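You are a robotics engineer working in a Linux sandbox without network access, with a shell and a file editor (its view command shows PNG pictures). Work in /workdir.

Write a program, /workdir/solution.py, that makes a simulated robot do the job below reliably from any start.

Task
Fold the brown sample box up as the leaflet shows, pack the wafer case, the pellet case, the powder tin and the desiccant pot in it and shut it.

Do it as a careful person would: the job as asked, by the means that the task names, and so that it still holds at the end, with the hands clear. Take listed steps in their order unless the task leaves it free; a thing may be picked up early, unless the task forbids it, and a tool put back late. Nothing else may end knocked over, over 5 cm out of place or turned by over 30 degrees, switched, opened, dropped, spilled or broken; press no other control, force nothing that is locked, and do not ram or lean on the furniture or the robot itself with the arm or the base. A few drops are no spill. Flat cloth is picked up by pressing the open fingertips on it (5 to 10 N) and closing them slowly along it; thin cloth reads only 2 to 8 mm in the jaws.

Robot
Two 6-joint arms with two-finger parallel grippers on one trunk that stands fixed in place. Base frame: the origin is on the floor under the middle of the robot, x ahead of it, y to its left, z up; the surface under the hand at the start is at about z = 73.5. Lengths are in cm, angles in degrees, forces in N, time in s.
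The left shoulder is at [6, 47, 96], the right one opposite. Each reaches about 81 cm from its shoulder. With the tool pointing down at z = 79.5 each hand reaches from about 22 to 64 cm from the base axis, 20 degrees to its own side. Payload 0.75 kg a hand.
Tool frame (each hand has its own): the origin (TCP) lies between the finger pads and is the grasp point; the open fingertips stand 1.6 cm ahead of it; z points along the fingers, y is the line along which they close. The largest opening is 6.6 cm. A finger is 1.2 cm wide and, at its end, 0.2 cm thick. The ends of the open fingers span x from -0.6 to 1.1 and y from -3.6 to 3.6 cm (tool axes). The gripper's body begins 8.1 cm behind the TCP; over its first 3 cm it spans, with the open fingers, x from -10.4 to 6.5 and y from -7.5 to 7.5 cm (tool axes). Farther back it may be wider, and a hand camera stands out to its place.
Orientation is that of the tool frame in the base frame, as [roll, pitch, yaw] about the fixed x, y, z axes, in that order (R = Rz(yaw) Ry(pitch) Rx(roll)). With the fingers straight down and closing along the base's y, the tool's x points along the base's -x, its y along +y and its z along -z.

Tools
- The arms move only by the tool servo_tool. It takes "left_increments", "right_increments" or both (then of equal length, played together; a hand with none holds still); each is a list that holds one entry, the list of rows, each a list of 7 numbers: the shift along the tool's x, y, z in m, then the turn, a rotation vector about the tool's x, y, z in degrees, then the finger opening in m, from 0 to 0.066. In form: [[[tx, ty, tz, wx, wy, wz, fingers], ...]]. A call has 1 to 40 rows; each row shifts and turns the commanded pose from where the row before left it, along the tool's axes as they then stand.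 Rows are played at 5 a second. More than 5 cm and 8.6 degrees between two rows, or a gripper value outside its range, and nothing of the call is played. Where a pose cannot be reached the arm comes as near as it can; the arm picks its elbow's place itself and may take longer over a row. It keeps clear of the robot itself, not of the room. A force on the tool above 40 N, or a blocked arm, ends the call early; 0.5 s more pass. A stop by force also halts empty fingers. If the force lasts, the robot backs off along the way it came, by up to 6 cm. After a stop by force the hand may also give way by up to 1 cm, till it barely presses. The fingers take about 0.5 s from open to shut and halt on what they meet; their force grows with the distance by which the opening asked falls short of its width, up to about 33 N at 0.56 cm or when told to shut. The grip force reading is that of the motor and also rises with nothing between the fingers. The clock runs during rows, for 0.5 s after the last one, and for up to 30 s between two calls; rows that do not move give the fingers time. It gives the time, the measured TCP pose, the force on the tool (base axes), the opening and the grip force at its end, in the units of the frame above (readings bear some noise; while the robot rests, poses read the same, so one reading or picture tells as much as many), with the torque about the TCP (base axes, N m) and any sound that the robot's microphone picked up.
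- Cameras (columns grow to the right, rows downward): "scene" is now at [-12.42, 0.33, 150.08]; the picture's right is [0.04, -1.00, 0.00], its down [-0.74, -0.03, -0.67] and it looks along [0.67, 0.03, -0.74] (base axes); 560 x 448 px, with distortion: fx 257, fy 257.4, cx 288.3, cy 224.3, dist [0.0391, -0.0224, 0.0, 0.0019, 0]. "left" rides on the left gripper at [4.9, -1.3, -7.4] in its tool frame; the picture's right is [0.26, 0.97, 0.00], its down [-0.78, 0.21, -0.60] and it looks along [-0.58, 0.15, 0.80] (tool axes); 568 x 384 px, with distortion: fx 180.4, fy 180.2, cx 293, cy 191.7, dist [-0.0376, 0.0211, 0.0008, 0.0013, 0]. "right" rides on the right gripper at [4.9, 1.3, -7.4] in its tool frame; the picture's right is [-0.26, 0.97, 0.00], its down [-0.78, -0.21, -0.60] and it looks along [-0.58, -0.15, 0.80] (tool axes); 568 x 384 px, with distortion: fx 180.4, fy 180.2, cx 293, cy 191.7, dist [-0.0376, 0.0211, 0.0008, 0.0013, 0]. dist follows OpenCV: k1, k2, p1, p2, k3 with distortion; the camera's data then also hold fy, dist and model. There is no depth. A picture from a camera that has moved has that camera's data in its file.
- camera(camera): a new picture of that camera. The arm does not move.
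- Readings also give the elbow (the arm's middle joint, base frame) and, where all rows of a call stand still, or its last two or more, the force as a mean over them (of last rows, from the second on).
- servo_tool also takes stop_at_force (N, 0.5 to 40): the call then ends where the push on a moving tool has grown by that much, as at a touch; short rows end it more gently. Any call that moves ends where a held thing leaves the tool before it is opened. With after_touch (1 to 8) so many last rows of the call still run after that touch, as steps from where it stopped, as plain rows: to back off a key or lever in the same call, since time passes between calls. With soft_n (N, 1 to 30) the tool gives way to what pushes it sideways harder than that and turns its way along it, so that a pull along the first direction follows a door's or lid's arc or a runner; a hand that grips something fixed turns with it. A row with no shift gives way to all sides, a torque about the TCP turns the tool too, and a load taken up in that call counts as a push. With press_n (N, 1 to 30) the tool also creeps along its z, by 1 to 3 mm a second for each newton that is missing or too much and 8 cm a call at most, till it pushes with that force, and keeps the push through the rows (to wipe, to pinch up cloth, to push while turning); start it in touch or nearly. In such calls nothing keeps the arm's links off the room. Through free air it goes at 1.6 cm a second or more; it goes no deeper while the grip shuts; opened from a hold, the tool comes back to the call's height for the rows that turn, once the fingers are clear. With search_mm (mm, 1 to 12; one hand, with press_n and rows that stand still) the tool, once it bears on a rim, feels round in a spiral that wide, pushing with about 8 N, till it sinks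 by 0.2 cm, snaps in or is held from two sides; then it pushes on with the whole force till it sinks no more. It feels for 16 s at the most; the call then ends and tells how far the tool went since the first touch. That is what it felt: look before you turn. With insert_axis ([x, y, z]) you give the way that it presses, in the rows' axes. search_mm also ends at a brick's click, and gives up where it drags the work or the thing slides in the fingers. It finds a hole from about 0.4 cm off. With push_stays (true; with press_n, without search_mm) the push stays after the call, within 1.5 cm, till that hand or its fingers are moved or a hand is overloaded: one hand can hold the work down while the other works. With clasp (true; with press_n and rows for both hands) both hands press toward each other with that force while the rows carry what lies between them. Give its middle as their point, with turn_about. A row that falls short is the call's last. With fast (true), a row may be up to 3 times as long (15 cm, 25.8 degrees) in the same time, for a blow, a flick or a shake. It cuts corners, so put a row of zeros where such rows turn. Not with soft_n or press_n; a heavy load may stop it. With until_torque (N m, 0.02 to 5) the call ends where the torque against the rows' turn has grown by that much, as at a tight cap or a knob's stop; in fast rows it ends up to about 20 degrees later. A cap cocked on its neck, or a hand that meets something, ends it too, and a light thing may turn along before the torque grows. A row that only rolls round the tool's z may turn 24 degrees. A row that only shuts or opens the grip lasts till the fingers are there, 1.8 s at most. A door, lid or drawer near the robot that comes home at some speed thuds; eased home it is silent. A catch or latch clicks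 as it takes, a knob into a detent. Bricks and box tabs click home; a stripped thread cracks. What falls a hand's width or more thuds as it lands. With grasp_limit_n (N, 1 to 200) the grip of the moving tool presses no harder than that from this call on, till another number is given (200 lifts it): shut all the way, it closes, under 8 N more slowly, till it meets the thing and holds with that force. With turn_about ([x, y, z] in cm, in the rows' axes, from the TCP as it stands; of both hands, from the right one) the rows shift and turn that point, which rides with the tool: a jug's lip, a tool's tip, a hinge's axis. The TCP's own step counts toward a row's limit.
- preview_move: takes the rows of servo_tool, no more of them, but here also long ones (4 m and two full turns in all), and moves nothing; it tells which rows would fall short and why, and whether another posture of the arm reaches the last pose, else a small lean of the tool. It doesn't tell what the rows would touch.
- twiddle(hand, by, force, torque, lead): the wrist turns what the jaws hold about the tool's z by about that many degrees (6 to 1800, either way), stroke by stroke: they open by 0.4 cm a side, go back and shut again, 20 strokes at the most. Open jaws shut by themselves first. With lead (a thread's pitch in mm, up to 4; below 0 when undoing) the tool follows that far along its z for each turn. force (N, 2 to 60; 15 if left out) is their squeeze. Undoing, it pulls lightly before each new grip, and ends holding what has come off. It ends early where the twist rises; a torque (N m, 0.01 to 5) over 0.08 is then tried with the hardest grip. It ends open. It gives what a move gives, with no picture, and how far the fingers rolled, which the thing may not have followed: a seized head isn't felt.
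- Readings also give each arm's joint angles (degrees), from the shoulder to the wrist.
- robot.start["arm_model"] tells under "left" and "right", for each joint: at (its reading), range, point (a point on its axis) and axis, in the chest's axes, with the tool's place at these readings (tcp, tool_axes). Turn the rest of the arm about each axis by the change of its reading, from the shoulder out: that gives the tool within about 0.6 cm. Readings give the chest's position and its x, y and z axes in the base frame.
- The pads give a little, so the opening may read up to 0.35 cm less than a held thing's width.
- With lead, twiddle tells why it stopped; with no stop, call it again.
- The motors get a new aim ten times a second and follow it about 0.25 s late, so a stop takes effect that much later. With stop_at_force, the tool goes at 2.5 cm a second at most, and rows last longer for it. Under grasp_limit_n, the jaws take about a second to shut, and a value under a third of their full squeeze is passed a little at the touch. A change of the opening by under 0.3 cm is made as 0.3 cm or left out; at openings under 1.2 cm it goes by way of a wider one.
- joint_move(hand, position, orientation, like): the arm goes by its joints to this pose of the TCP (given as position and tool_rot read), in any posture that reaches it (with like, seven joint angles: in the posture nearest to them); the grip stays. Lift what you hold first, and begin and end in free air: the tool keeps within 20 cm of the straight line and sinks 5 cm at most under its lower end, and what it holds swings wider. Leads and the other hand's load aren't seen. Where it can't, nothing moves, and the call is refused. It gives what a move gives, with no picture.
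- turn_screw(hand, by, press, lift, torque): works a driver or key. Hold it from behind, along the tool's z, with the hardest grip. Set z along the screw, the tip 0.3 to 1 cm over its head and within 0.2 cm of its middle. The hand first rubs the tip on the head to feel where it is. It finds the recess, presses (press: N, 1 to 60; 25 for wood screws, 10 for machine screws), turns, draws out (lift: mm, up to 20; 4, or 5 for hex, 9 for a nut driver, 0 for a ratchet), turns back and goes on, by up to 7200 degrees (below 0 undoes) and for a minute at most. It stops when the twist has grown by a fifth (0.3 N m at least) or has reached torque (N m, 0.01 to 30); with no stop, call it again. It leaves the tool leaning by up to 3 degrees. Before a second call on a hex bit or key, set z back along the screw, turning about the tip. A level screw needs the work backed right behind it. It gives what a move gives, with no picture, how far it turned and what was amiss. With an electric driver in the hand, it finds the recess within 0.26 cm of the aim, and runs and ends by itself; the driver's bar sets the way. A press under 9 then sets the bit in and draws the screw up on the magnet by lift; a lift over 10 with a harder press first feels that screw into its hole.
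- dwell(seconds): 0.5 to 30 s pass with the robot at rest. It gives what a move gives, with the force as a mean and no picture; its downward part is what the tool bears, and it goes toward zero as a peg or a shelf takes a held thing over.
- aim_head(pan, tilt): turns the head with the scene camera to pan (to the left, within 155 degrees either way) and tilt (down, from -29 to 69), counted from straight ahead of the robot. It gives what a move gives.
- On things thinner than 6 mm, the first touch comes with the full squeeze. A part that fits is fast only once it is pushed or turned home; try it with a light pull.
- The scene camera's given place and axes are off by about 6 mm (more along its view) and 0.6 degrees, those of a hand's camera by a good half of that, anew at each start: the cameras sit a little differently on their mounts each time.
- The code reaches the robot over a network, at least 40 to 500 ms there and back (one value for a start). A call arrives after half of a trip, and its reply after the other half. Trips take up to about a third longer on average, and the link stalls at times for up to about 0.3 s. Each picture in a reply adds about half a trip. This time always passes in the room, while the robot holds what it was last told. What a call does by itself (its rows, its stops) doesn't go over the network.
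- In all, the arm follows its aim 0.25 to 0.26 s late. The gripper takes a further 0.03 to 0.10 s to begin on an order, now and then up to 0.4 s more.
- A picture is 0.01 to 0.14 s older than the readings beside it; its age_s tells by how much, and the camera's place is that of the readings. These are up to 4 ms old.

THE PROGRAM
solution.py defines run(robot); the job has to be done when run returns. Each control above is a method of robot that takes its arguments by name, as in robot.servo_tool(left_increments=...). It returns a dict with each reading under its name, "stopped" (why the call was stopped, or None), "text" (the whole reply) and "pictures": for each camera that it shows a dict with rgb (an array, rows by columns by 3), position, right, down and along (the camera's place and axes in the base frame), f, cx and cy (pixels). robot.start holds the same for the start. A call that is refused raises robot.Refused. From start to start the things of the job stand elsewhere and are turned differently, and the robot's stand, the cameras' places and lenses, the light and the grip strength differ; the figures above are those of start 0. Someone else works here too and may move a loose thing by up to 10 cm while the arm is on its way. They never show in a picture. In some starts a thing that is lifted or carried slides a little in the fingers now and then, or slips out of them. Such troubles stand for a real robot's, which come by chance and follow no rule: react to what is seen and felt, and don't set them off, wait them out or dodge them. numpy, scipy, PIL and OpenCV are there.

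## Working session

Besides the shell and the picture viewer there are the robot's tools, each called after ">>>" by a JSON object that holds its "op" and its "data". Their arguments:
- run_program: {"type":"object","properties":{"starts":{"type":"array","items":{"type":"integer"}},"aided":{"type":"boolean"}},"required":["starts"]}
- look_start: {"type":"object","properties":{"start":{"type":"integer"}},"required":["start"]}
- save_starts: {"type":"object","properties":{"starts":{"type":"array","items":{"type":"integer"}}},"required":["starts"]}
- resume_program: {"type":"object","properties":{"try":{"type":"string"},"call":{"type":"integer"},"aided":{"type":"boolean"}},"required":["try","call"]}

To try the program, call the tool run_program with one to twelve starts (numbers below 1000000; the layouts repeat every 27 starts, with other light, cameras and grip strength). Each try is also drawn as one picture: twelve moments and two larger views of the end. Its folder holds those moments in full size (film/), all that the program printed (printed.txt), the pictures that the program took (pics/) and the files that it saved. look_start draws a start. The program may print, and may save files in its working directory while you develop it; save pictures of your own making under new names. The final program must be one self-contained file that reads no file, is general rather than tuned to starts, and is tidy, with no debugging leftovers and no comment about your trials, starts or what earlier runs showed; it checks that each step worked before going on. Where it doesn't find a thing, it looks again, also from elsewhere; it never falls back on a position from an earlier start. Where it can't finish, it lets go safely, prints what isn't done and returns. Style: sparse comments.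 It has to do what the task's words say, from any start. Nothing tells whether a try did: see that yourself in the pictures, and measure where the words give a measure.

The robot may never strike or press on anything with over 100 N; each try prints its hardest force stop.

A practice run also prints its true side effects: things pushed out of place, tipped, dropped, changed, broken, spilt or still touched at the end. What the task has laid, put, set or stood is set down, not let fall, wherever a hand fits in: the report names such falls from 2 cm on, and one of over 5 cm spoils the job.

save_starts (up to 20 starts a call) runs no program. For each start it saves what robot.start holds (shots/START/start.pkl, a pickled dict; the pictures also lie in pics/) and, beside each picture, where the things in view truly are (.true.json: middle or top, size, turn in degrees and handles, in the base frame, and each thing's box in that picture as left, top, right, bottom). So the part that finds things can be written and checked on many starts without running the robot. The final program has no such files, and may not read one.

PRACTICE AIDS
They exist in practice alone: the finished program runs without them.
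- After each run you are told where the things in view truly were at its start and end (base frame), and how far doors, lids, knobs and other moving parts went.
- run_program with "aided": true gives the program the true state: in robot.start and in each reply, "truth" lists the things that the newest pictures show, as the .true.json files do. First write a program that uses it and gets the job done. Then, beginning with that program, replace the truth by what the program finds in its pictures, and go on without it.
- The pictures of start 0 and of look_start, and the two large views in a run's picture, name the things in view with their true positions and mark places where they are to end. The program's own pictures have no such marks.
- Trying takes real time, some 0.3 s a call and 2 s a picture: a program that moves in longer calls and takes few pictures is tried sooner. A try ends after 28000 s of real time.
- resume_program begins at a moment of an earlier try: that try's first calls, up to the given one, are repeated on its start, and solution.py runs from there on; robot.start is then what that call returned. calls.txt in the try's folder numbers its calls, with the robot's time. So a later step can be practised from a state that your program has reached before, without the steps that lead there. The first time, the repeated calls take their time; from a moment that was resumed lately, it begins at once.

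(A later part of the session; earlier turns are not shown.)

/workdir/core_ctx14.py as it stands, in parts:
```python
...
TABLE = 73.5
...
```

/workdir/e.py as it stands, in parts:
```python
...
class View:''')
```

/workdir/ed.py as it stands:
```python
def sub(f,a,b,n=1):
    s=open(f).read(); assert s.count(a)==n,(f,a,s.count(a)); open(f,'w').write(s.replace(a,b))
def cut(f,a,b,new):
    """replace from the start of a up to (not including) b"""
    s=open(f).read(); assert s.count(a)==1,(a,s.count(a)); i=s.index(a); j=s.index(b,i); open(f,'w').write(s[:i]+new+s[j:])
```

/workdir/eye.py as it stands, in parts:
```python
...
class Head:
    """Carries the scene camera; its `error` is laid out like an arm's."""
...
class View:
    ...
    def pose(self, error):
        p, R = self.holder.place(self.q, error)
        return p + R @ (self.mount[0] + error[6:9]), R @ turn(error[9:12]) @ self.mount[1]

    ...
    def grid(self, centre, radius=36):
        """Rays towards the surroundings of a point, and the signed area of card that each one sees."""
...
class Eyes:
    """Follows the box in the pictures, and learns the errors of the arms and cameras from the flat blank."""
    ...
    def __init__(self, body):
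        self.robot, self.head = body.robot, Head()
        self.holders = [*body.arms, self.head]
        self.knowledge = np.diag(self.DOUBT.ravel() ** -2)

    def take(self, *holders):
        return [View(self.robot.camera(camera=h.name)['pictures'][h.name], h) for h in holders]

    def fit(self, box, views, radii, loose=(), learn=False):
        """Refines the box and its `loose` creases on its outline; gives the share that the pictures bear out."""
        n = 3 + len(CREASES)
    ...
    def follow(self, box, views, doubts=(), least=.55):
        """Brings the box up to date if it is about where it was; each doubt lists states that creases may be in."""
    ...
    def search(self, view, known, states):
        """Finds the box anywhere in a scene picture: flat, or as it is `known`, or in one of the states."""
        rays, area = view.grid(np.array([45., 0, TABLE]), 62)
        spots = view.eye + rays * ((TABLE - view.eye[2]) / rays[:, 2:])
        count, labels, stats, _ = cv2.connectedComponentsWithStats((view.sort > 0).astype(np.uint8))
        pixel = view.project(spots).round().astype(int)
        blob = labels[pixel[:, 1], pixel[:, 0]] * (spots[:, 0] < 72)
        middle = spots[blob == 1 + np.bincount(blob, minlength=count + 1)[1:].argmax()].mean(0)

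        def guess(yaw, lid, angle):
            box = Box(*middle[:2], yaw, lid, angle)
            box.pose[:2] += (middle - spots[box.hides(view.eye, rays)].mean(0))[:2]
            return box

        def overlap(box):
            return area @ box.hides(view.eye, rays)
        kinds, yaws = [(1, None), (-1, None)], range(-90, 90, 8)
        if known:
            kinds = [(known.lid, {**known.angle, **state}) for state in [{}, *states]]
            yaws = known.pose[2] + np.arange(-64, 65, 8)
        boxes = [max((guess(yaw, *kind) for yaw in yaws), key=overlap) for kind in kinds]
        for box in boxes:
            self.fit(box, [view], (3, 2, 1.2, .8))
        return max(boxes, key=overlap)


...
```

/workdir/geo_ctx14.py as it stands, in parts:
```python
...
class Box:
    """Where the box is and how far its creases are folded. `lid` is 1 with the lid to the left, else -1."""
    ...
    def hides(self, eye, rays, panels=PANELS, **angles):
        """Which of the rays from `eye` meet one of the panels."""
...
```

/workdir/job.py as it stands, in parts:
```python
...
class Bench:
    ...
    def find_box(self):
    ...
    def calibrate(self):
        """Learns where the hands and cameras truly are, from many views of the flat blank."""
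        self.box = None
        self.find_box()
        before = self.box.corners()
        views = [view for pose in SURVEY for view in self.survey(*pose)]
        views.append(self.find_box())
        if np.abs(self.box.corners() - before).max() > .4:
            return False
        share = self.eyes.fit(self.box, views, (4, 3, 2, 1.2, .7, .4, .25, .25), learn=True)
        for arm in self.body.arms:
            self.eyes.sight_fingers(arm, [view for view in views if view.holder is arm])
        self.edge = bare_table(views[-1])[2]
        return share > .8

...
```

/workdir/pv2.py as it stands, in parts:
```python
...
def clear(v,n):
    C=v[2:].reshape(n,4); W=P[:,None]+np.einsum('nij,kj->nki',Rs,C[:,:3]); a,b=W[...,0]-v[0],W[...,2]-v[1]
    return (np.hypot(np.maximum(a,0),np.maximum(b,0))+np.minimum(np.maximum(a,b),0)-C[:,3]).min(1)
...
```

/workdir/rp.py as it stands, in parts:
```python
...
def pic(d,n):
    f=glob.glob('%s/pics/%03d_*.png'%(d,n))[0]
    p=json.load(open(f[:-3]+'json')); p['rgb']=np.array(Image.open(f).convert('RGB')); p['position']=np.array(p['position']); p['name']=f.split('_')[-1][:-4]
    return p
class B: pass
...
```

>>> {"op": "run_program", "data": {"starts": [221,237,238], "aided": true}}

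```text
start 221: the program ran to its end; ended at 965 s after 515 calls; force stops 0; side effects: none; picture: runs/064_start221/film.png
truly, at the start (base frame, cm): brown sample box middle [46.3, 3.4, 73.6], turned 3.0 degrees; wafer case middle [40.8, 45.2, 74.4], turned -163.0 degrees; brown sample box inside top [46.3, 3.6, 73.8], turned 3.0 degrees; pellet case middle [55.6, 37.8, 74.4], turned 36.0 degrees; powder tin middle [46.0, -20.0, 74.5], turned -151.0 degrees; desiccant pot middle [34.8, -15.5, 74.5], turned 0.0 degrees; brown sample box lid middle [45.5, 23.0, 73.6], turned to 0.0 degrees (shut 90.0, open 0.0); brown sample box left lid wing middle [35.9, 22.9, 73.6], turned to 0.0 degrees (shut 90.0, open 0.0); brown sample box lid flap middle [45.1, 32.1, 73.6], turned to 0.0 degrees (shut 90.0, open 0.0); brown sample box back wall middle [45.9, 13.5, 73.6], turned to -0.0 degrees (shut 90.0, open 0.0); brown sample box left back ear middle [35.4, 12.9, 73.6], turned to 0.0 degrees (shut 90.0, open 0.0); brown sample box right lid wing middle [55.0, 23.7, 73.6], turned to 0.0 degrees (shut 90.0, open 0.0); brown sample box right back ear middle [56.4, 13.9, 73.6], turned to 0.0 degrees (shut 90.0, open 0.0); brown sample box left front ear middle [36.3, -7.3, 73.6], turned to -0.0 degrees (shut 90.0, open 0.0); brown sample box left side middle [35.8, 2.9, 73.6], turned to -0.0 degrees (shut 90.0, open 0.0); brown sample box front wall middle [46.8, -6.7, 73.6], turned to -0.0 degrees (shut 90.0, open 0.0)
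truly, at the end (base frame, cm): brown sample box middle [42.7, -4.5, 73.6], turned 0.0 degrees; brown sample box inside top [42.7, -4.3, 73.8], turned 0.0 degrees; brown sample box wall top middle [42.8, -11.8, 78.5], turned to 88.2 degrees (shut 90.0, open 0.0); brown sample box front wall middle [42.8, -12.1, 76.1], turned to 89.5 degrees (shut 90.0, open 0.0); relief valve middle [63.0, 66.5, 75.5], turned 180.0 degrees; brown sample box inner wall middle [42.8, -11.5, 76.1], turned to 92.3 degrees (shut 90.0, open 0.0); brown sample box lid flap middle [42.8, -11.0, 76.4], turned to 85.3 degrees (shut 90.0, open 0.0); column lid middle [56.1, 74.5, 74.5], turned 180.0 degrees
truly, parts that move: brown sample box lid turns from 90 (shut) to 0 (open) degrees: 0 at the start, -0.2 to 93 on the way, 92.9 at the end; brown sample box left lid wing turns from 90 (shut) to 0 (open) degrees: 0 at the start, 0 to 172 on the way, 89.5 at the end; brown sample box lid flap turns from 90 (shut) to 0 (open) degrees: 0 at the start, 0 to 106.6 on the way, 85.3 at the end; brown sample box back wall turns from 90 (shut) to 0 (open) degrees: -0 at the start, -0.1 to 90.5 on the way, 87.4 at the end; brown sample box left back ear turns from 90 (shut) to 0 (open) degrees: 0 at the start, -28.9 to 166.8 on the way, 89.5 at the end; brown sample box right lid wing turns from 90 (shut) to 0 (open) degrees: 0 at the start, 0 to 172 on the way, 89.5 at the end; brown sample box right back ear turns from 90 (shut) to 0 (open) degrees: 0 at the start, -23.6 to 163.5 on the way, 89.5 at the end; brown sample box left front ear turns from 90 (shut) to 0 (open) degrees: -0 at the start, -28.9 to 154.9 on the way, 89.6 at the end
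The box is folded, packed and shut.

start 237: the program ran to its end; ended at 411 s after 239 calls; force stops 0; side effects: none; picture: runs/064_start237/film.png
truly, at the start (base frame, cm): brown sample box middle [42.6, 3.5, 73.6], turned 30.0 degrees; wafer case middle [62.8, 38.9, 74.4], turned -120.0 degrees; brown sample box inside top [42.5, 3.7, 73.8], turned 30.0 degrees; pellet case middle [56.6, 27.8, 74.4], turned -98.0 degrees; powder tin middle [44.8, -35.1, 74.5], turned 71.0 degrees; desiccant pot middle [34.2, -23.3, 74.5], turned 77.0 degrees; brown sample box right lid wing middle [40.7, 25.5, 73.6], turned to 0.0 degrees (shut 90.0, open 0.0); brown sample box right back ear middle [46.6, 17.5, 73.6], turned to 0.0 degrees (shut 90.0, open 0.0); brown sample box lid middle [32.7, 20.4, 73.6], turned to -0.0 degrees (shut 90.0, open 0.0); brown sample box back wall middle [37.5, 12.2, 73.6], turned to -0.0 degrees (shut 90.0, open 0.0); brown sample box lid flap middle [28.0, 28.3, 73.6], turned to 0.0 degrees (shut 90.0, open 0.0); brown sample box left front ear middle [38.7, -10.7, 73.6], turned to -0.0 degrees (shut 90.0, open 0.0); brown sample box right side middle [51.7, 8.9, 73.6], turned to -0.0 degrees (shut 90.0, open 0.0); brown sample box left side middle [33.5, -1.8, 73.6], turned to 0.0 degrees (shut 90.0, open 0.0); brown sample box left lid wing middle [24.3, 15.9, 73.6], turned to 0.0 degrees (shut 90.0, open 0.0); brown sample box left back ear middle [28.4, 6.8, 73.6], turned to 0.0 degrees (shut 90.0, open 0.0)
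truly, at the end (base frame, cm): brown sample box middle [45.6, -3.5, 73.6], turned 2.0 degrees; wafer case middle [62.8, 38.9, 74.4], turned -120.0 degrees; brown sample box inside top [45.6, -3.4, 73.8], turned 2.0 degrees; pellet case middle [56.6, 27.8, 74.4], turned -98.0 degrees; powder tin middle [44.8, -35.1, 74.5], turned 71.0 degrees; desiccant pot middle [52.6, -30.3, 74.5], turned 56.0 degrees; brown sample box lid flap middle [44.3, 25.2, 73.7], turned to 0.2 degrees (shut 90.0, open 0.0); brown sample box left lid wing middle [35.2, 16.0, 73.7], turned to 0.2 degrees (shut 90.0, open 0.0); brown sample box inner wall middle [46.2, -19.0, 73.7], turned to -0.0 degrees (shut 90.0, open 0.0); column lid middle [56.1, 69.5, 74.5], turned 180.0 degrees; relief valve middle [63.0, 61.5, 75.5], turned 180.0 degrees; brown sample box lid middle [44.7, 16.1, 73.6], turned to -0.0 degrees (shut 90.0, open 0.0); brown sample box left front ear middle [35.6, -14.2, 74.3], turned to 0.1 degrees (shut 90.0, open 0.0); brown sample box wall top middle [46.1, -16.3, 73.7], turned to 0.5 degrees (shut 90.0, open 0.0); brown sample box front wall middle [46.0, -13.6, 73.7], turned to 0.0 degrees (shut 90.0, open 0.0); brown sample box right lid wing middle [54.2, 16.8, 73.7], turned to 0.1 degrees (shut 90.0, open 0.0)
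truly, parts that move: brown sample box right lid wing turns from 90 (shut) to 0 (open) degrees: 0 at the start, 0 to 0.2 on the way, 0.1 at the end; brown sample box right back ear turns from 90 (shut) to 0 (open) degrees: 0 at the start, 0 to 0.1 on the way, 0.1 at the end; brown sample box lid turns from 90 (shut) to 0 (open) degrees: -0 at the start, -0.1 to -0 on the way, -0 at the end; brown sample box back wall turns from 90 (shut) to 0 (open) degrees: -0 at the start, -0.1 to 0.1 on the way, 0 at the end; brown sample box lid flap turns from 90 (shut) to 0 (open) degrees: 0 at the start, 0 to 0.2 on the way, 0.2 at the end; brown sample box left front ear turns from 90 (shut) to 0 (open) degrees: -0 at the start, -0 to 0.1 on the way, 0.1 at the end; brown sample box right side turns from 90 (shut) to 0 (open) degrees: -0 at the start, -0 to 0.2 on the way, 0.2 at the end; brown sample box left side turns from 90 (shut) to 0 (open) degrees: 0 at the start, 0 to 39 on the way, 14.5 at the end
Not done: fold the near side up; fold the far side up; fold the back ears in; fold the front ears in; lock the front wall; fold the far wing up; fold the near wing up; fold the flap up; square the back ears; pack the wafer case; pack the pellet case; pack the powder tin; pack the desiccant pot; raise the back wall; shut the lid

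start 238: the program ran to its end; ended at 996 s after 544 calls; force stops 0; side effects: none; picture: runs/064_start238/film.png
truly, at the start (base frame, cm): brown sample box middle [42.0, -1.3, 73.6], turned -13.0 degrees; wafer case middle [48.8, 37.3, 74.4], turned -80.0 degrees; brown sample box inside top [42.1, -1.2, 73.8], turned -13.0 degrees; pellet case middle [40.6, 36.9, 74.4], turned 86.0 degrees; powder tin middle [69.5, -28.3, 74.5], turned 79.0 degrees; desiccant pot middle [41.4, -30.6, 74.5], turned -6.0 degrees; brown sample box left lid wing middle [37.3, 20.2, 73.6], turned to 0.0 degrees (shut 90.0, open 0.0); brown sample box left back ear middle [34.0, 10.8, 73.6], turned to 0.0 degrees (shut 90.0, open 0.0); brown sample box lid middle [46.5, 17.8, 73.6], turned to 0.0 degrees (shut 90.0, open 0.0); brown sample box lid flap middle [48.6, 26.6, 73.6], turned to 0.0 degrees (shut 90.0, open 0.0); brown sample box back wall middle [44.3, 8.5, 73.6], turned to -0.0 degrees (shut 90.0, open 0.0); brown sample box left front ear middle [29.4, -8.9, 73.6], turned to -0.0 degrees (shut 90.0, open 0.0); brown sample box left side middle [31.7, 1.1, 73.6], turned to -0.0 degrees (shut 90.0, open 0.0); brown sample box front wall middle [39.7, -11.2, 73.6], turned to -0.0 degrees (shut 90.0, open 0.0); brown sample box wall top middle [39.1, -13.8, 73.6], turned to -0.0 degrees (shut 90.0, open 0.0); brown sample box right lid wing middle [55.9, 15.9, 73.6], turned to 0.0 degrees (shut 90.0, open 0.0)
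truly, at the end (base frame, cm): brown sample box middle [42.2, -5.7, 73.6], turned -1.0 degrees; brown sample box inside top [42.3, -5.5, 73.8], turned -1.0 degrees; column lid middle [56.1, 69.5, 74.5], turned 180.0 degrees; relief valve middle [63.0, 61.5, 75.5], turned 180.0 degrees; brown sample box wall top middle [42.1, -13.1, 78.4], turned to 91.5 degrees (shut 90.0, open 0.0); brown sample box front wall middle [42.1, -13.4, 76.1], turned to 89.4 degrees (shut 90.0, open 0.0); brown sample box inner wall middle [42.1, -12.7, 76.1], turned to 89.0 degrees (shut 90.0, open 0.0); brown sample box lid flap middle [42.1, -12.3, 76.2], turned to 84.3 degrees (shut 90.0, open 0.0)
truly, parts that move: brown sample box left lid wing turns from 90 (shut) to 0 (open) degrees: 0 at the start, 0 to 172 on the way, 89.2 at the end; brown sample box left back ear turns from 90 (shut) to 0 (open) degrees: 0 at the start, -33.1 to 167.3 on the way, 89.4 at the end; brown sample box lid turns from 90 (shut) to 0 (open) degrees: 0 at the start, -0.3 to 93.9 on the way, 93.9 at the end; brown sample box lid flap turns from 90 (shut) to 0 (open) degrees: 0 at the start, 0 to 110.9 on the way, 84.3 at the end; brown sample box back wall turns from 90 (shut) to 0 (open) degrees: -0 at the start, -0.2 to 90.5 on the way, 87.4 at the end; brown sample box left front ear turns from 90 (shut) to 0 (open) degrees: -0 at the start, -33.2 to 157.3 on the way, 90 at the end; brown sample box left side turns from 90 (shut) to 0 (open) degrees: -0 at the start, -0 to 149.2 on the way, 89.5 at the end; brown sample box front wall turns from 90 (shut) to 0 (open) degrees: -0 at the start, -0.2 to 91.2 on the way, 89.4 at the end
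The box is folded, packed and shut.
```

```bash
cd /workdir; head -c 9000 runs/064_start237/log.txt | cut -c1-190 | grep -av "^ \. [0-9] " | tail -70
```

```text
 . 26 26.3 r aim [-9.94 22.79  6.  ] err [-0.29  0.01 -0.54] push [0. 0. 0.] F [ 5.  6. -4.] gap 6.6 0.2 z 4.55 6.37
 . 29 29.9 l aim [ 14.59 -30.39  22.5 ] err [-0.1   0.01  0.05] push [0. 0. 0.] F [ 1.  0. -5.] gap 6.6 0.0 z 22.54 22.56
 . 29 29.9 r aim [-36.14  48.75  22.5 ] err [ 0.02  0.04 -0.19] push [0. 0. 0.] F [ 1. -0. -4.] gap 6.6 0.1 z 22.32 22.30
LOOK 30 1 0.61 [36.1 13.5 32.7] d [-6.5 10.   2.7]
LOOK 30 1 0.62 [36.1 13.6 32.8] d [-6.5 10.1  2.8]
STEP calibrate call 30 t 29.9
 . 31 32.8 l aim [32. 47. 96.] err [0.09 0.02 0.16] push [0. 0. 0.] F [5. 0. 2.] gap 6.6 0.1 z 22.66 22.66
 . 31 32.8 r aim [ 32. -47.  96.] err [-0.06 -0.08 -0.04] push [0. 0. 0.] F [6. 1. 2.] gap 6.6 0.2 z 22.45 22.46
LOOK 32 1 0.68 [34.5 14.5 31.8]
 . 33 35.8 l aim [  4.95 -14.66  16.  ] err [-0.08  0.27 -0.1 ] push [0. 0. 0.] F [-4.  3. -0.] gap 6.6 0.1 z 16.44 15.36
 . 33 35.8 r aim [-9.05 22.58 16.  ] err [-0.21 -0.09 -0.46] push [0. 0. 0.] F [-6. -5. -1.] gap 6.6 0.0 z 15.01 16.06
 . 36 37.9 l aim [  7.56 -14.56   8.  ] err [ 0.11  0.04 -0.17] push [0. 0. 0.] F [ 2. -0.  2.] gap 6.6 0.0 z 9.70 5.97
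 . 36 37.9 r aim [-7.8  24.87  8.  ] err [-0.24  0.27 -0.4 ] push [0. 0. 0.] F [ 1. -0.  3.] gap 6.6 0.1 z 5.74 9.46
 . 39 40.9 l aim [  1.33 -12.05   7.  ] err [-0.15  0.09  0.1 ] push [0. 0. 0.] F [ 4. -4. -0.] gap 6.6 0.0 z 7.75 6.44
 . 39 40.9 r aim [-8.33 18.18  7.  ] err [-0.28  0.06 -0.62] push [0. 0. 0.] F [1. 0. 2.] gap 6.6 0.0 z 5.78 6.99
 . 42 44.2 l aim [ 7.08 -9.24  9.  ] err [-0.13 -0.11 -0.34] push [0. 0. 0.] F [-7.  4.  1.] gap 6.6 0.0 z 9.07 8.25
 . 42 44.2 r aim [-6.14 25.47  9.  ] err [-0.08  0.19 -0.5 ] push [0. 0. 0.] F [-9. -9. -0.] gap 6.6 0.1 z 8.10 8.89
 . 45 47.3 l aim [11.82 -8.56  7.  ] err [-0.08  0.06 -0.05] push [0. 0. 0.] F [ 5. -4. -3.] gap 6.6 0.1 z 5.55 8.35
 . 45 47.3 r aim [-8.2  22.12  7.  ] err [-0.18  0.12 -0.62] push [0. 0. 0.] F [ 4.  6. -4.] gap 6.6 0.1 z 7.76 5.00
 . 48 50.0 l aim [ 13.88 -13.35   8.  ] err [-0.05 -0.16 -0.31] push [0. 0. 0.] F [-6.  1.  2.] gap 6.6 0.1 z 8.59 6.78
 . 48 50.0 r aim [-3.9 30.   8. ] err [-0.1   0.29 -0.49] push [0. 0. 0.] F [-9. -5.  2.] gap 6.6 0.1 z 6.60 8.43
 . 51 52.3 l aim [  7.02 -11.55  11.  ] err [-0.14  0.03 -0.2 ] push [0. 0. 0.] F [ 7. -4. -1.] gap 6.6 0.2 z 10.81 10.79
 . 51 52.3 r aim [-5.35 23.05 11.  ] err [ 0.02 -0.24 -0.72] push [0. 0. 0.] F [ 7.  9. -2.] gap 6.6 0.0 z 10.27 10.29
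 . 54 55.1 l aim [  5.67 -13.82   6.  ] err [ 0.12 -0.12 -0.12] push [0. 0. 0.] F [ 2. -1.  2.] gap 6.6 0.1 z 6.79 4.97
 . 54 55.1 r aim [-7.98 22.86  6.  ] err [-0.32 -0.04 -0.65] push [0. 0. 0.] F [ 6.  6. -4.] gap 6.6 0.0 z 4.44 6.26
 . 57 58.6 l aim [ 15.02 -28.93  22.5 ] err [-0.06 -0.27  0.19] push [0. 0. 0.] F [ 1.  0. -4.] gap 6.6 0.0 z 22.68 22.70
 . 57 58.6 r aim [-34.47  50.99  22.5 ] err [-0.19 -0.04  0.14] push [0. 0. 0.] F [ 1.  0. -4.] gap 6.6 0.1 z 22.64 22.63
LOOK 58 1 0.61 [34.5 14.5 31.8] d [-8.1 11.   1.8]
LOOK 58 1 0.62 [34.5 14.5 31.9] d [-8.1 11.   1.9]
STEP calibrate call 58 t 58.6
 . 59 61.1 l aim [32. 47. 96.] err [-0.21  0.2   0.25] push [0. 0. 0.] F [-4.  1. -3.] gap 6.6 0.2 z 22.74 22.76
 . 59 61.1 r aim [ 32. -47.  96.] err [-0.15 -0.18  0.16] push [0. 0. 0.] F [-1.  0. -3.] gap 6.6 0.1 z 22.66 22.66
LOOK 60 1 0.87 [41.1  3.8 29.5]
 . 61 64.2 l aim [ 4.72 26.61 16.  ] err [-0.08 -0.17 -0.25] push [0. 0. 0.] F [-3.  2.  0.] gap 6.6 0.0 z 16.30 15.21
 . 61 64.2 r aim [ -9.02 -10.79  16.  ] err [-0.16 -0.11 -0.47] push [0. 0. 0.] F [-4. -5. -1.] gap 6.6 0.0 z 15.00 16.07
 . 64 66.3 l aim [ 7.34 26.61  8.  ] err [-0.11  0.13 -0.21] push [0. 0. 0.] F [ 1. -1.  2.] gap 6.6 0.1 z 9.65 5.93
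 . 64 66.3 r aim [ -7.67 -13.04   8.  ] err [-0.12 -0.18 -0.37] push [0. 0. 0.] F [1. 0. 3.] gap 6.6 0.0 z 5.76 9.50
 . 67 69.0 l aim [ 1.21 23.86  7.  ] err [-0.06  0.   -0.02] push [0. 0. 0.] F [ 4. -4. -3.] gap 6.6 0.0 z 7.62 6.35
 . 67 69.0 r aim [-8.47 -6.37  7.  ] err [-0.11 -0.08 -0.39] push [0. 0. 0.] F [-0.  2.  3.] gap 6.6 0.1 z 5.99 7.23
 . 70 72.4 l aim [ 7.07 21.28  9.  ] err [-0.14  0.15 -0.32] push [0. 0. 0.] F [-7.  3.  1.] gap 6.6 0.0 z 9.09 8.27
 . 70 72.4 r aim [ -4.58 -11.77   9.  ] err [-0.1  -0.02 -0.33] push [0. 0. 0.] F [-10. -11.  -1.] gap 6.6 0.1 z 8.28 9.07
 . 73 75.3 l aim [10.95 21.63  7.  ] err [-0.09  0.03 -0.11] push [0. 0. 0.] F [ 6. -3. -3.] gap 6.6 0.1 z 5.52 8.26
 . 73 75.3 r aim [ -8.18 -10.3    7.  ] err [-0.08 -0.12 -0.65] push [0. 0. 0.] F [ 4.  6. -4.] gap 6.6 0.2 z 7.70 4.99
 . 76 78.0 l aim [13.71 25.66  8.  ] err [-0.08  0.09 -0.23] push [0. 0. 0.] F [-8.  0.  2.] gap 6.6 0.2 z 8.68 6.85
 . 76 78.0 r aim [ -3.57 -18.     8.  ] err [-0.15 -0.23 -0.43] push [0. 0. 0.] F [-8. -5.  0.] gap 6.6 0.0 z 6.66 8.49
 . 79 80.4 l aim [ 6.92 23.59 11.  ] err [ 0.    0.12 -0.28] push [0. 0. 0.] F [ 6. -4. -2.] gap 6.6 0.0 z 10.73 10.72
 . 79 80.4 r aim [ -5.3  -11.12  11.  ] err [-0.11  0.15 -0.82] push [0. 0. 0.] F [ 8. 10. -2.] gap 6.6 0.0 z 10.16 10.20
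 . 82 83.1 l aim [ 5.48 25.81  6.  ] err [ 0.   -0.04  0.05] push [0. 0. 0.] F [ 2. -0.  3.] gap 6.6 0.1 z 6.96 5.13
 . 82 83.1 r aim [ -7.94 -11.03   6.  ] err [-0.23  0.01 -0.57] push [0. 0. 0.] F [ 6.  6. -4.] gap 6.6 0.1 z 4.53 6.34
 . 85 86.6 l aim [13.35 42.1  22.5 ] err [-0.11  0.08  0.07] push [0. 0. 0.] F [-0. -0. -4.] gap 6.6 0.1 z 22.56 22.57
 . 85 86.6 r aim [-32.94 -39.71  22.5 ] err [-0.05 -0.02  0.17] push [0. 0. 0.] F [ 0.  0. -4.] gap 6.6 0.1 z 22.67 22.67
LOOK 86 1 0.86 [41.1  3.8 29.5] d [-1.5  0.3 -0.5]
STEP make_room call 86 t 86.6
 . 87 88.9 l aim [13.05 42.46 22.5 ] err [0.   0.09 0.14] push [0. 0. 0.] F [ 4.  1. -2.] gap 6.6 0.1 z 22.63 22.66
 . 87 88.9 r aim [-32.   -40.05  22.5 ] err [-0.01 -0.05  0.25] push [0. 0. 0.] F [-1. -0. -4.] gap 6.6 0.2 z 22.76 22.74
LOOK 88 1 0.86 [41.2  3.7 29.3] d [-1.4  0.2 -0.7]
 find 88 pel 0.71 [55.4 27.6] d [-1.2 -0.2  0.9]
 find 88 des 0.80 [ 32.6 -23.2] d [-1.6  0.1  1. ]
 find 88 waf 0.70 [61.4 38.8] d [-1.4 -0.1  0.9]
 find 88 pow 0.78 [ 42.8 -34.8] d [-2.   0.3  1. ]
 . 89 94.2 r aim [-20.48 -19.22   7.04] err [-0.05 -0.07 -0.14] push [0. 0. 0.] F [0. 2. 4.] gap 6.6 0.1 z 6.89 6.89
FIND 90 des 0.91 [ 33.5 -23.4] d [-0.7 -0.1  1. ]
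STEP park desiccant pot call 90 t 94.2
 . 91 99.0 r aim [-19.79 -19.84   0.54] err [-0.19 -0.16 -0.27] push [0. 0. 0.] F [0. 0. 4.] gap 3.48 10.2 z 0.27 0.27
 . 92 101.6 r aim [ -6.88 -34.68   3.74] err [-0.03 -0.02 -0.24] push [0. 0. 0.] F [-7. -2.  1.] gap 3.48 9.9 z 3.48 3.51
 . 93 103.4 r aim [ -6.88 -34.68   0.54] err [-0.3  -0.08 -0.67] push [ 0.  0. -3.] F [ 2. -0.  4.] gap 3.48 9.9 z -0.13 -0.13
 . 94 105.5 r aim [ -6.88 -34.68   7.54] err [-0.08  0.09 -0.63] push [0. 0. 0.] F [-0. -1. -5.] gap 4.28 0.1 z 6.90 6.92
 . 95 107.9 l aim [13.21 42.28 22.5 ] err [0.01 0.07 0.28] push [0. 0. 0.] F [ 2.  0. -1.] gap 6.6 0.0 z 22.77 22.80
 . 95 107.9 r aim [-32.76 -39.71  22.5 ] err [0.09 0.16 0.01] push [0. 0. 0.] F [5. 1. 0.] gap 6.59 0.1 z 22.49 22.53
LOOK 96 1 0.87 [41.2  3.7 29
```

```bash
cd /workdir; tail -c +9000 runs/064_start237/log.txt | cut -c1-170 | head -48; cat runs/064_start237/pics/004_scene.json; ls runs/064_start237/pics | head -12
```

```text
9.3] d [-1.4  0.2 -0.7]
 find 96 pel 0.72 [55.4 27.6] d [-1.2 -0.2  0.9]
 find 96 des 0.72 [ 50.6 -30.2] d [-2.   0.1  1. ]
 find 96 waf 0.70 [61.4 38.8] d [-1.4 -0.1  0.9]
 find 96 pow 0.77 [ 42.6 -35. ] d [-2.2  0.1  1. ]
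 . 97 113.7 l aim [ 1. 24. 12.] err [ 0.08  0.07 -0.27] push [0. 0. 0.] F [2. 0. 3.] gap 6.6 0.1 z 12.96 10.50
 . 97 113.7 r aim [ -5. -12.  12.] err [-0.09 -0.25 -0.51] push [0. 0. 0.] F [-6. -5. -0.] gap 6.59 0.0 z 10.28 12.71
LOOK 100 3 0.86 [40.9  3.5 28.9] d [-1.7  0.  -1.1]
STEP fold_side -1 call 100 t 113.7
 . 101 118.2 l aim [ 4.   20.    0.35] err [-0.1   0.16 -0.01] push [ 0.  0. -7.] F [-1.  1. 13.] gap 0.0 17.9 z 0.34 0.34
 . 101 118.2 r aim [ -3.95 -10.5    0.35] err [-0.36 -0.22 -0.68] push [ 0.  0. -7.] F [-2. -1.  9.] gap 0.0 18.5 z -0.33 -0.33
 . 102 121.7 l aim [11.86  8.82  0.34] err [-0.38  0.02 -0.08] push [ 2. -1. -4.] F [-9.  4.  9.] gap 0.0 17.1 z 0.26 0.26
 . 102 121.7 r aim [ -9.84 -14.04  -0.33] err [ 0.01 -0.14  0.03] push [ -3.  -5. -10.] F [6. 7. 9.] gap 0.0 19.2 z -0.30 -0.30
 . 103 124.4 l aim [-3. 24. 12.] err [-0.19 -0.05 -0.37] push [0. 0. 0.] F [ 6. -3. -3.] gap 0.0 17.5 z 11.63 11.63
 . 103 124.4 r aim [ -3. -12.  12.] err [-0.03 -0.08 -0.53] push [0. 0. 0.] F [ 7.  5. -2.] gap 0.0 19.1 z 11.47 11.47
LOOK 106 3 0.73 [42.5 -2.7  5.5] d [-1.9  0.  -1.5] nS=6/0 nFE=0/0 nBE=0/0
 . 107 129.2 l aim [ 1.38 20.    0.35] err [-0.17  0.14 -0.14] push [ 0.  0. -7.] F [-4.  4. 15.] gap 0.0 17.2 z 0.21 0.21
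 . 107 129.2 r aim [ -1.53 -10.5    0.35] err [-0.42 -0.26 -0.76] push [ 0.  0. -7.] F [1. 0. 6.] gap 0.0 19.2 z -0.41 -0.41
 . 108 132.7 l aim [ 3.73 19.4   0.21] err [-0.17 -0.01 -0.01] push [ 3. -0. -5.] F [-12.   7.  14.] gap 0.0 18.0 z 0.20 0.20
 . 108 132.7 r aim [ -2.1  -10.68  -0.41] err [ 0.19 -0.22  0.05] push [-3. -1. -9.] F [6. 2. 9.] gap 0.0 19.5 z -0.36 -0.36
 . 109 134.9 l aim [-3. 24. 12.] err [ 0.24 -0.19 -0.28] push [0. 0. 0.] F [ 7. -4. -3.] gap 0.0 17.4 z 11.72 11.72
 . 109 134.9 r aim [ -3. -12.  12.] err [-0.01 -0.12 -0.56] push [0. 0. 0.] F [ 7.  5. -2.] gap 0.0 19.1 z 11.44 11.44
LOOK 112 3 0.72 [43.3 -3.1  1.3] d [-1.9  0.  -1.7] nS=6/0 nFE=0/0 nBE=0/0
STEP pinch_up 9 37 call 112 t 134.9
 . 113 140.4 r aim [-10.12  -5.5    1.12] err [-0.03 -0.1  -0.4 ] push [0. 0. 0.] F [1. 1. 3.] gap 6.6 0.0 z 1.03 0.41
 . 114 142.4 r aim [-10.12  -5.5    0.32] err [-0.24 -0.41 -0.5 ] push [  0.   0. -21.] F [ 0.  1. 19.] gap 6.56 0.1 z 0.11 -0.47
 . 115 143.6 r aim [-10.34  -5.89  -0.19] err [-0.09 -0.1  -0.07] push [  0.   0. -21.] F [-2. -4. 18.] gap 6.6 0.0 z -0.31 -0.22
 . 116 144.9 r aim [-10.43  -6.01  -0.37] err [-0.1  -0.08 -0.02] push [  0.   0. -21.] F [ 6.  8. 10.] gap 6.6 0.0 z -0.35 -0.44
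 . 117 146.9 r aim [-10.43  -6.01  -0.37] err [ 0.39 -0.29  0.02] push [  0.   0. -21.] F [ 4.  4. 10.] gap 4.54 3.9 z -0.30 -0.41
 . 118 148.4 r aim [-10.03  -6.3   -0.07] err [-0.04  0.02 -0.01] push [  4.   0. -21.] F [-6. -2. 20.] gap 4.52 4.3 z -0.30 0.14
 : 118 nS=7
 . 119 149.6 r aim [-9.99 -6.3   0.19] err [ 0.06 -0.02 -0.02] push [  4.   0. -21.] F [-5. -2. 19.] gap 4.25 0.1 z -0.29 0.63
 : 119 nS=0
 . 120 151.5 r aim [-11.43  -6.31   3.17] err [-0.17 -0.29 -0.28] push [0. 0. 0.] F [ 6.  6. -4.] gap 6.46 0.1 z 2.17 3.60
FAIL pinch_up check
 . 121 155.3 l aim [-2.79 24.   12.  ] err [ 0.06 -0.04 -0.26] push [0. 0. 0.] F [ 6. -3. -2.] gap 0.0 17.7 z 11.74 11.74
 . 121 155.3 r aim [ -3.61 -12.    12.  ] err [-0.13 -0.08 -0.02] push [0. 0. 0.] F [ 7.  4. -2.] gap 6.46 0.0 z 10.78 13.19
LOOK 124 3 0.82 [43.5 -3.1  2.4] d [-1.7  0.1 -1.6] nS=4/0 nFE=0/0 nBE=0/0
STEP pinch_up 7 37 call 124 t 155.3
 . 125 160.9 r aim [-10.12  -5.5    1.12] err [ 0.   -0.17 -0.24] push [0. 0. 0.] F [1. 1. 3.] gap 6.46 0.1 z 1.19 0.57
 . 126 163.0 r aim [-10.12  -5.5    0.32] err [-0.29 -0.26 -0.55] push [  0.   0. -21.] F [-2. -4. 20.] gap 6.38 0.1 z 0.05 -0.51
 . 127 164.2 r aim [-10.39  -5.74  -0.24] err [-0.01 -0.01 -0.12] push [  0.   0. -21.] F [-2. -4. 21.] gap 6.47 0.4 z -0.39 -0.32
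 . 128 165.5 r aim [-10.41  -5.78  -0.43] err [-0.02  0.04  0.05] push [  0.   0. -21.] F [ 3.  5. 17.] gap 6.47 0.6 z -0.37 -0.40
 . 129 166.7 r aim [-10.43  -5.77  -0.43] err [-0.01 -0.02 -0.02] push [  0.   0. -21.] F [ 4.  6. 15.] gap 6.49 0.7 z -0.40 -0.50
 . 130 167.9 r aim [-10.43  -5.81  -0.44] err [-0.    0.01  0.02] push [  0.   0. -21.] F [ 0. -2. 14.] gap 6.52 1.5 z -0.38 -0.45
 . 131 170.1 r aim [-10.43  -5.81  -0.44] err [ 0.46 -0.12  0.01] push [  0.   0. -21.] F [3. 2. 9.] gap 4.67 6.4 z -0.38 -0.47
 . 132 171.5 r aim [-9.97 -5.93 -0.14] err [-0.02  0.06  0.  ] push [  4.   0. -21.] F [-6. -4. 21.] gap 4.63 5.8 z -0.37 0.09
 : 132 nS=7
{"position": [-13.59, -0.55, 148.62], "right": [-0.0776, -0.997, 0.0], "down": [-0.8508, 0.0662, -0.5212], "along": [0.5197, -0.0404, -0.8534], "f": 296.4, "cx": 288.3, "cy": 224.3, "fy": 296.8, "dist": [0.0391, -0.0224, 0.0, 0.0019, 0], "model": "radial", "age_s": 0.042}000_left.json
000_left.png
000_right.json
000_right.png
000_scene.json
000_scene.png
004_scene.json
004_scene.png
006_left.json
006_left.png
007_right.json
007_right.png
```

```bash
cd /workdir; cat > rp10.py <<'EOF'
from rp import *
d='runs/064_start237'
fs=sorted(glob.glob(d+'/pics/*scene.png')); print(fs[:8])
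n=int(fs[1].split('/')[-1][:3]); p=pic(d,n); v=View(p,Head())
s=((v.sort+1)*127).astype(np.uint8)
im=np.hstack([p['rgb'],np.dstack([s]*3)]); Image.fromarray(cv2.resize(im,None,fx=1.4,fy=1.4,interpolation=cv2.INTER_CUBIC)).save('v/a.png')
EOF
python3 rp10.py
```

```text
['runs/064_start237/pics/000_scene.png', 'runs/064_start237/pics/004_scene.png', 'runs/064_start237/pics/034_scene.png', 'runs/064_start237/pics/036_scene.png', 'runs/064_start237/pics/066_scene.png', 'runs/064_start237/pics/068_scene.png', 'runs/064_start237/pics/098_scene.png', 'runs/064_start237/pics/100_scene.png']
```

View /workdir/v/a.png

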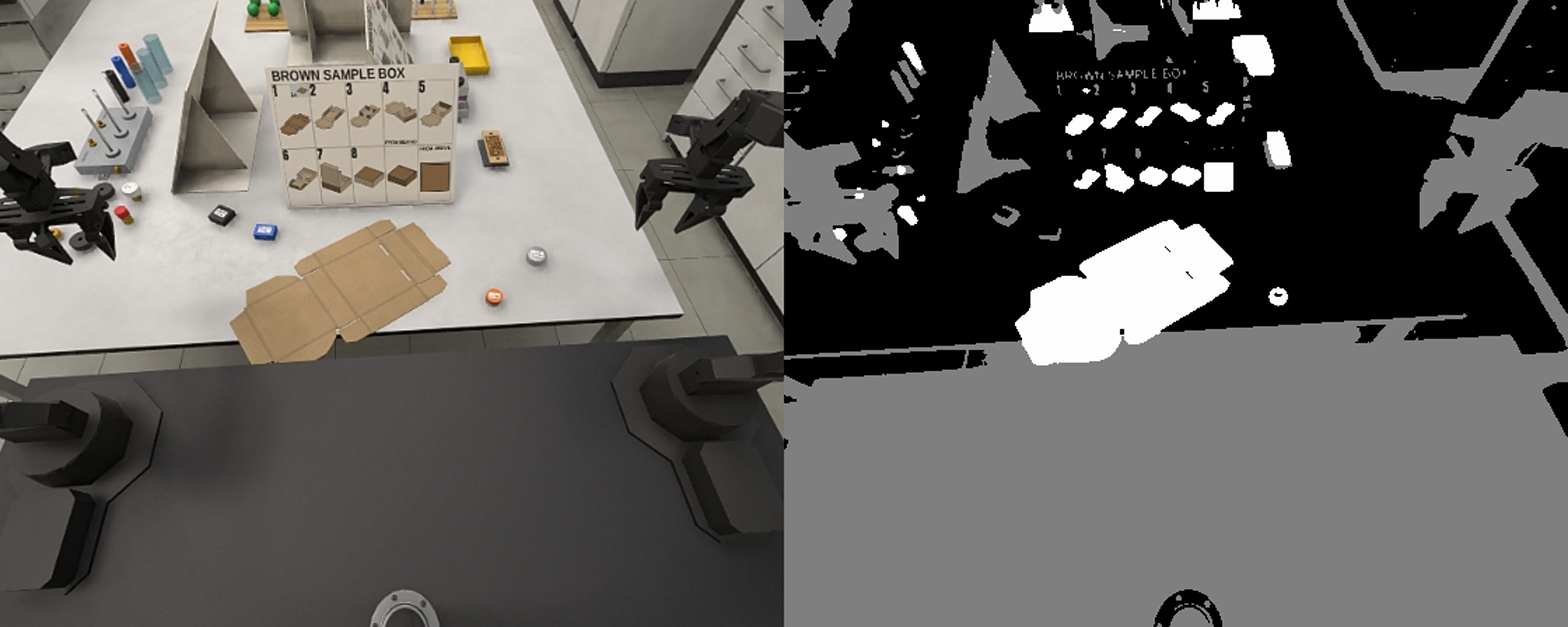

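```bash
cd /workdir; cat > ev7.py <<'EOF'
from rp import *
import time
seen={}
for d in sorted(glob.glob('runs/*_start*')):
    s=int(d.split('start')[-1]); fs=sorted(glob.glob(d+'/pics/00[2-5]_scene.png'))
    if fs and int(d[5:8])>=35 and len(glob.glob(d+'/pics/0[0-3]*_left.png'))>=8: seen[s]=(d,int(fs[0].split('/')[-1][:3]))
body=B(); body.robot=None; body.arms=[Head(),Head()]
_fit=Eyes.fit; LOG=[]
def fit(self,box,views,radii,*a,**k):
    s=_fit(self,box,views,radii,*a,**k); LOG.append((box.lid,box.pose.round(1),round(s,2))); return s
Eyes.fit=fit
for s,(d,n) in sorted(seen.items())[int(sys.argv[1])::2]:
    eyes=Eyes(body); v=View(pic(d,n),eyes.head); LOG.clear(); t=time.process_time()
    b=eyes.search(v,None,[]); L=list(LOG); t=time.process_time()-t; eyes.follow(b,[v]); rays,area=v.grid(np.array([45.,0,TABLE]),62)
    print(s,s%27,b.lid,'%.2f'%LOG[-1][2],'t %.1f'%t,*['| %d %s %.2f %d'%(l,p,sh,area@Box(*p,l).hides(v.eye,rays)) for l,p,sh in L],flush=True)
EOF
(python3 ev7.py 0 > v/e70.txt 2>&1 &) ; python3 ev7.py 1 > v/e71.txt 2>&1; sleep 3; cat v/e70.txt v/e71.txt | wc -l; cat v/e70.txt v/e71.txt | sort -k4,4n | head -14
```

```text
72
237 21 -1 0.62 t 1.5 | 1 [41.7  4.6 34. ] 0.40 880 | -1 [36.  13.5 31.7] 0.51 889
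75 21 1 0.86 t 0.6 | 1 [43.  3. 31.] 0.86 949 | -1 [35.9 13.5 32.4] 0.54 900
156 21 1 0.87 t 1.0 | 1 [42.6  4.5 32. ] 0.60 932 | -1 [35.7 14.6 32.4] 0.55 887
212 23 1 0.87 t 1.0 | 1 [45.1 -0.2 -0.2] 0.88 854 | -1 [45.5 12.4  0.3] 0.46 750
42 15 1 0.87 t 0.6 | 1 [40.7  4.2 10.1] 0.88 996 | -1 [37.4 16.5 12. ] 0.61 946
123 15 1 0.88 t 0.6 | 1 [40.8  3.8  9.4] 0.88 903 | -1 [37.8 16.2 11.7] 0.62 872
153 18 1 0.88 t 0.6 | 1 [40.7  5.8  6.8] 0.88 927 | -1 [38.3 18.4  7.5] 0.56 869
177 15 1 0.88 t 0.8 | 1 [40.5  2.9  9. ] 0.88 983 | -1 [37.8 15.4  9.1] 0.57 941
185 23 1 0.88 t 0.7 | 1 [46.5  0.4  0.6] 0.88 924 | -1 [46.8 13.   0.6] 0.54 827
193 4 1 0.88 t 2.1 | 1 [45.1  3.6 30.4] 0.88 912 | -1 [38.3 14.2 32. ] 0.49 859
207 18 1 0.88 t 0.8 | 1 [41.4  6.4  7.4] 0.88 902 | -1 [39.1 19.   7.7] 0.53 847
225 9 1 0.88 t 1.0 | 1 [46.5  6.7 26.1] 0.88 898 | -1 [40.5 17.9 28.5] 0.56 839
69 15 1 0.88 t 0.7 | 1 [41.1  3.9  9.4] 0.88 917 | -1 [38.1 16.4 11.5] 0.52 869
114 6 1 0.89 t 0.7 | 1 [ 41.7  -0.4 -24.3] 0.89 948 | -1 [ 46.1   8.1 -32.2] 0.33 821
```

```bash
cd /workdir; cat > e.py <<'EOF'
from ed import *
sub('eye.py',"self.fit(box, [view], (3, 2, 1.2, .8))\n        return max","self.fit(box, [view], (4, 3, 3, 2, 2, 1.2, 1.2, .8))\n        return max")
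sub('eye.py',"range(-90, 90, 8)","range(-90, 90, 5)")
sub('eye.py',"""        self.holders = [*body.arms, self.head]
        self.knowledge = np.diag(self.DOUBT.ravel() ** -2)
""","""        self.holders = [*body.arms, self.head]
        self.forget()

    def forget(self):
        self.knowledge = np.diag(self.DOUBT.ravel() ** -2)
        for holder in self.holders:
            holder.error = np.zeros(18)
""")
sub('job.py',"""        self.box = None
        self.find_box()
        before""","""        self.box = None
        self.eyes.forget()
        self.find_box()
        before""")
EOF
python3 e.py; (python3 ev7.py 0 > v/e70.txt 2>&1 &) ; python3 ev7.py 1 > v/e71.txt 2>&1; sleep 3; cat v/e70.txt v/e71.txt | wc -l; cat v/e70.txt v/e71.txt | sort -k4,4n | head -5;  cat v/e70.txt v/e71.txt | tr -d '[]' | awk '{d=$13-$20; if(d<0)d=-d; print d,$0}' | sort -n | head -5; grep -a -B1 "STEP make_room" runs/0[4-6]*/log.txt | grep -a "LOOK" | awk '{print $4}' | sort | uniq -c
```

```text
72
237 21 1 0.86 t 2.0 | 1 [43.  3. 30.] 0.86 930 | -1 [36.  13.6 32.2] 0.52 888
75 21 1 0.86 t 1.3 | 1 [43.  3. 31.] 0.86 949 | -1 [35.9 13.5 33.3] 0.53 897
156 21 1 0.87 t 1.5 | 1 [42.8  4.1 31. ] 0.87 940 | -1 [35.7 14.6 33.1] 0.55 886
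212 23 1 0.87 t 1.4 | 1 [45.1 -0.2 -0.2] 0.88 854 | -1 [45.5 12.5  1.1] 0.45 747
42 15 1 0.87 t 0.9 | 1 [40.7  4.2 10.1] 0.87 996 | -1 [37.4 16.5 11.6] 0.61 944
25 154 19 1 0.89 t 1.4 | 1 46.2 -5.9 13.9 0.89 828 | -1 42.3  6.1 16.3 0.59 803
39 123 15 1 0.88 t 1.2 | 1 40.8  3.8  9.4 0.88 903 | -1 37.8 16.2 11.1 0.65 864
42 237 21 1 0.86 t 2.0 | 1 43.  3. 30. 0.86 930 | -1 36.  13.6 32.2 0.52 888
44 177 15 1 0.88 t 1.5 | 1 40.5  2.9  9.  0.88 983 | -1 37.4 15.4 10.3 0.57 939
49 117 9 1 0.89 t 1.9 | 1 44.5  5.9 26.2 0.89 891 | -1 38.5 17.1 28.6 0.59 842
      1 0.86
      2 0.87
      4 0.88
      8 0.89
     14 0.90
     12 0.91
```

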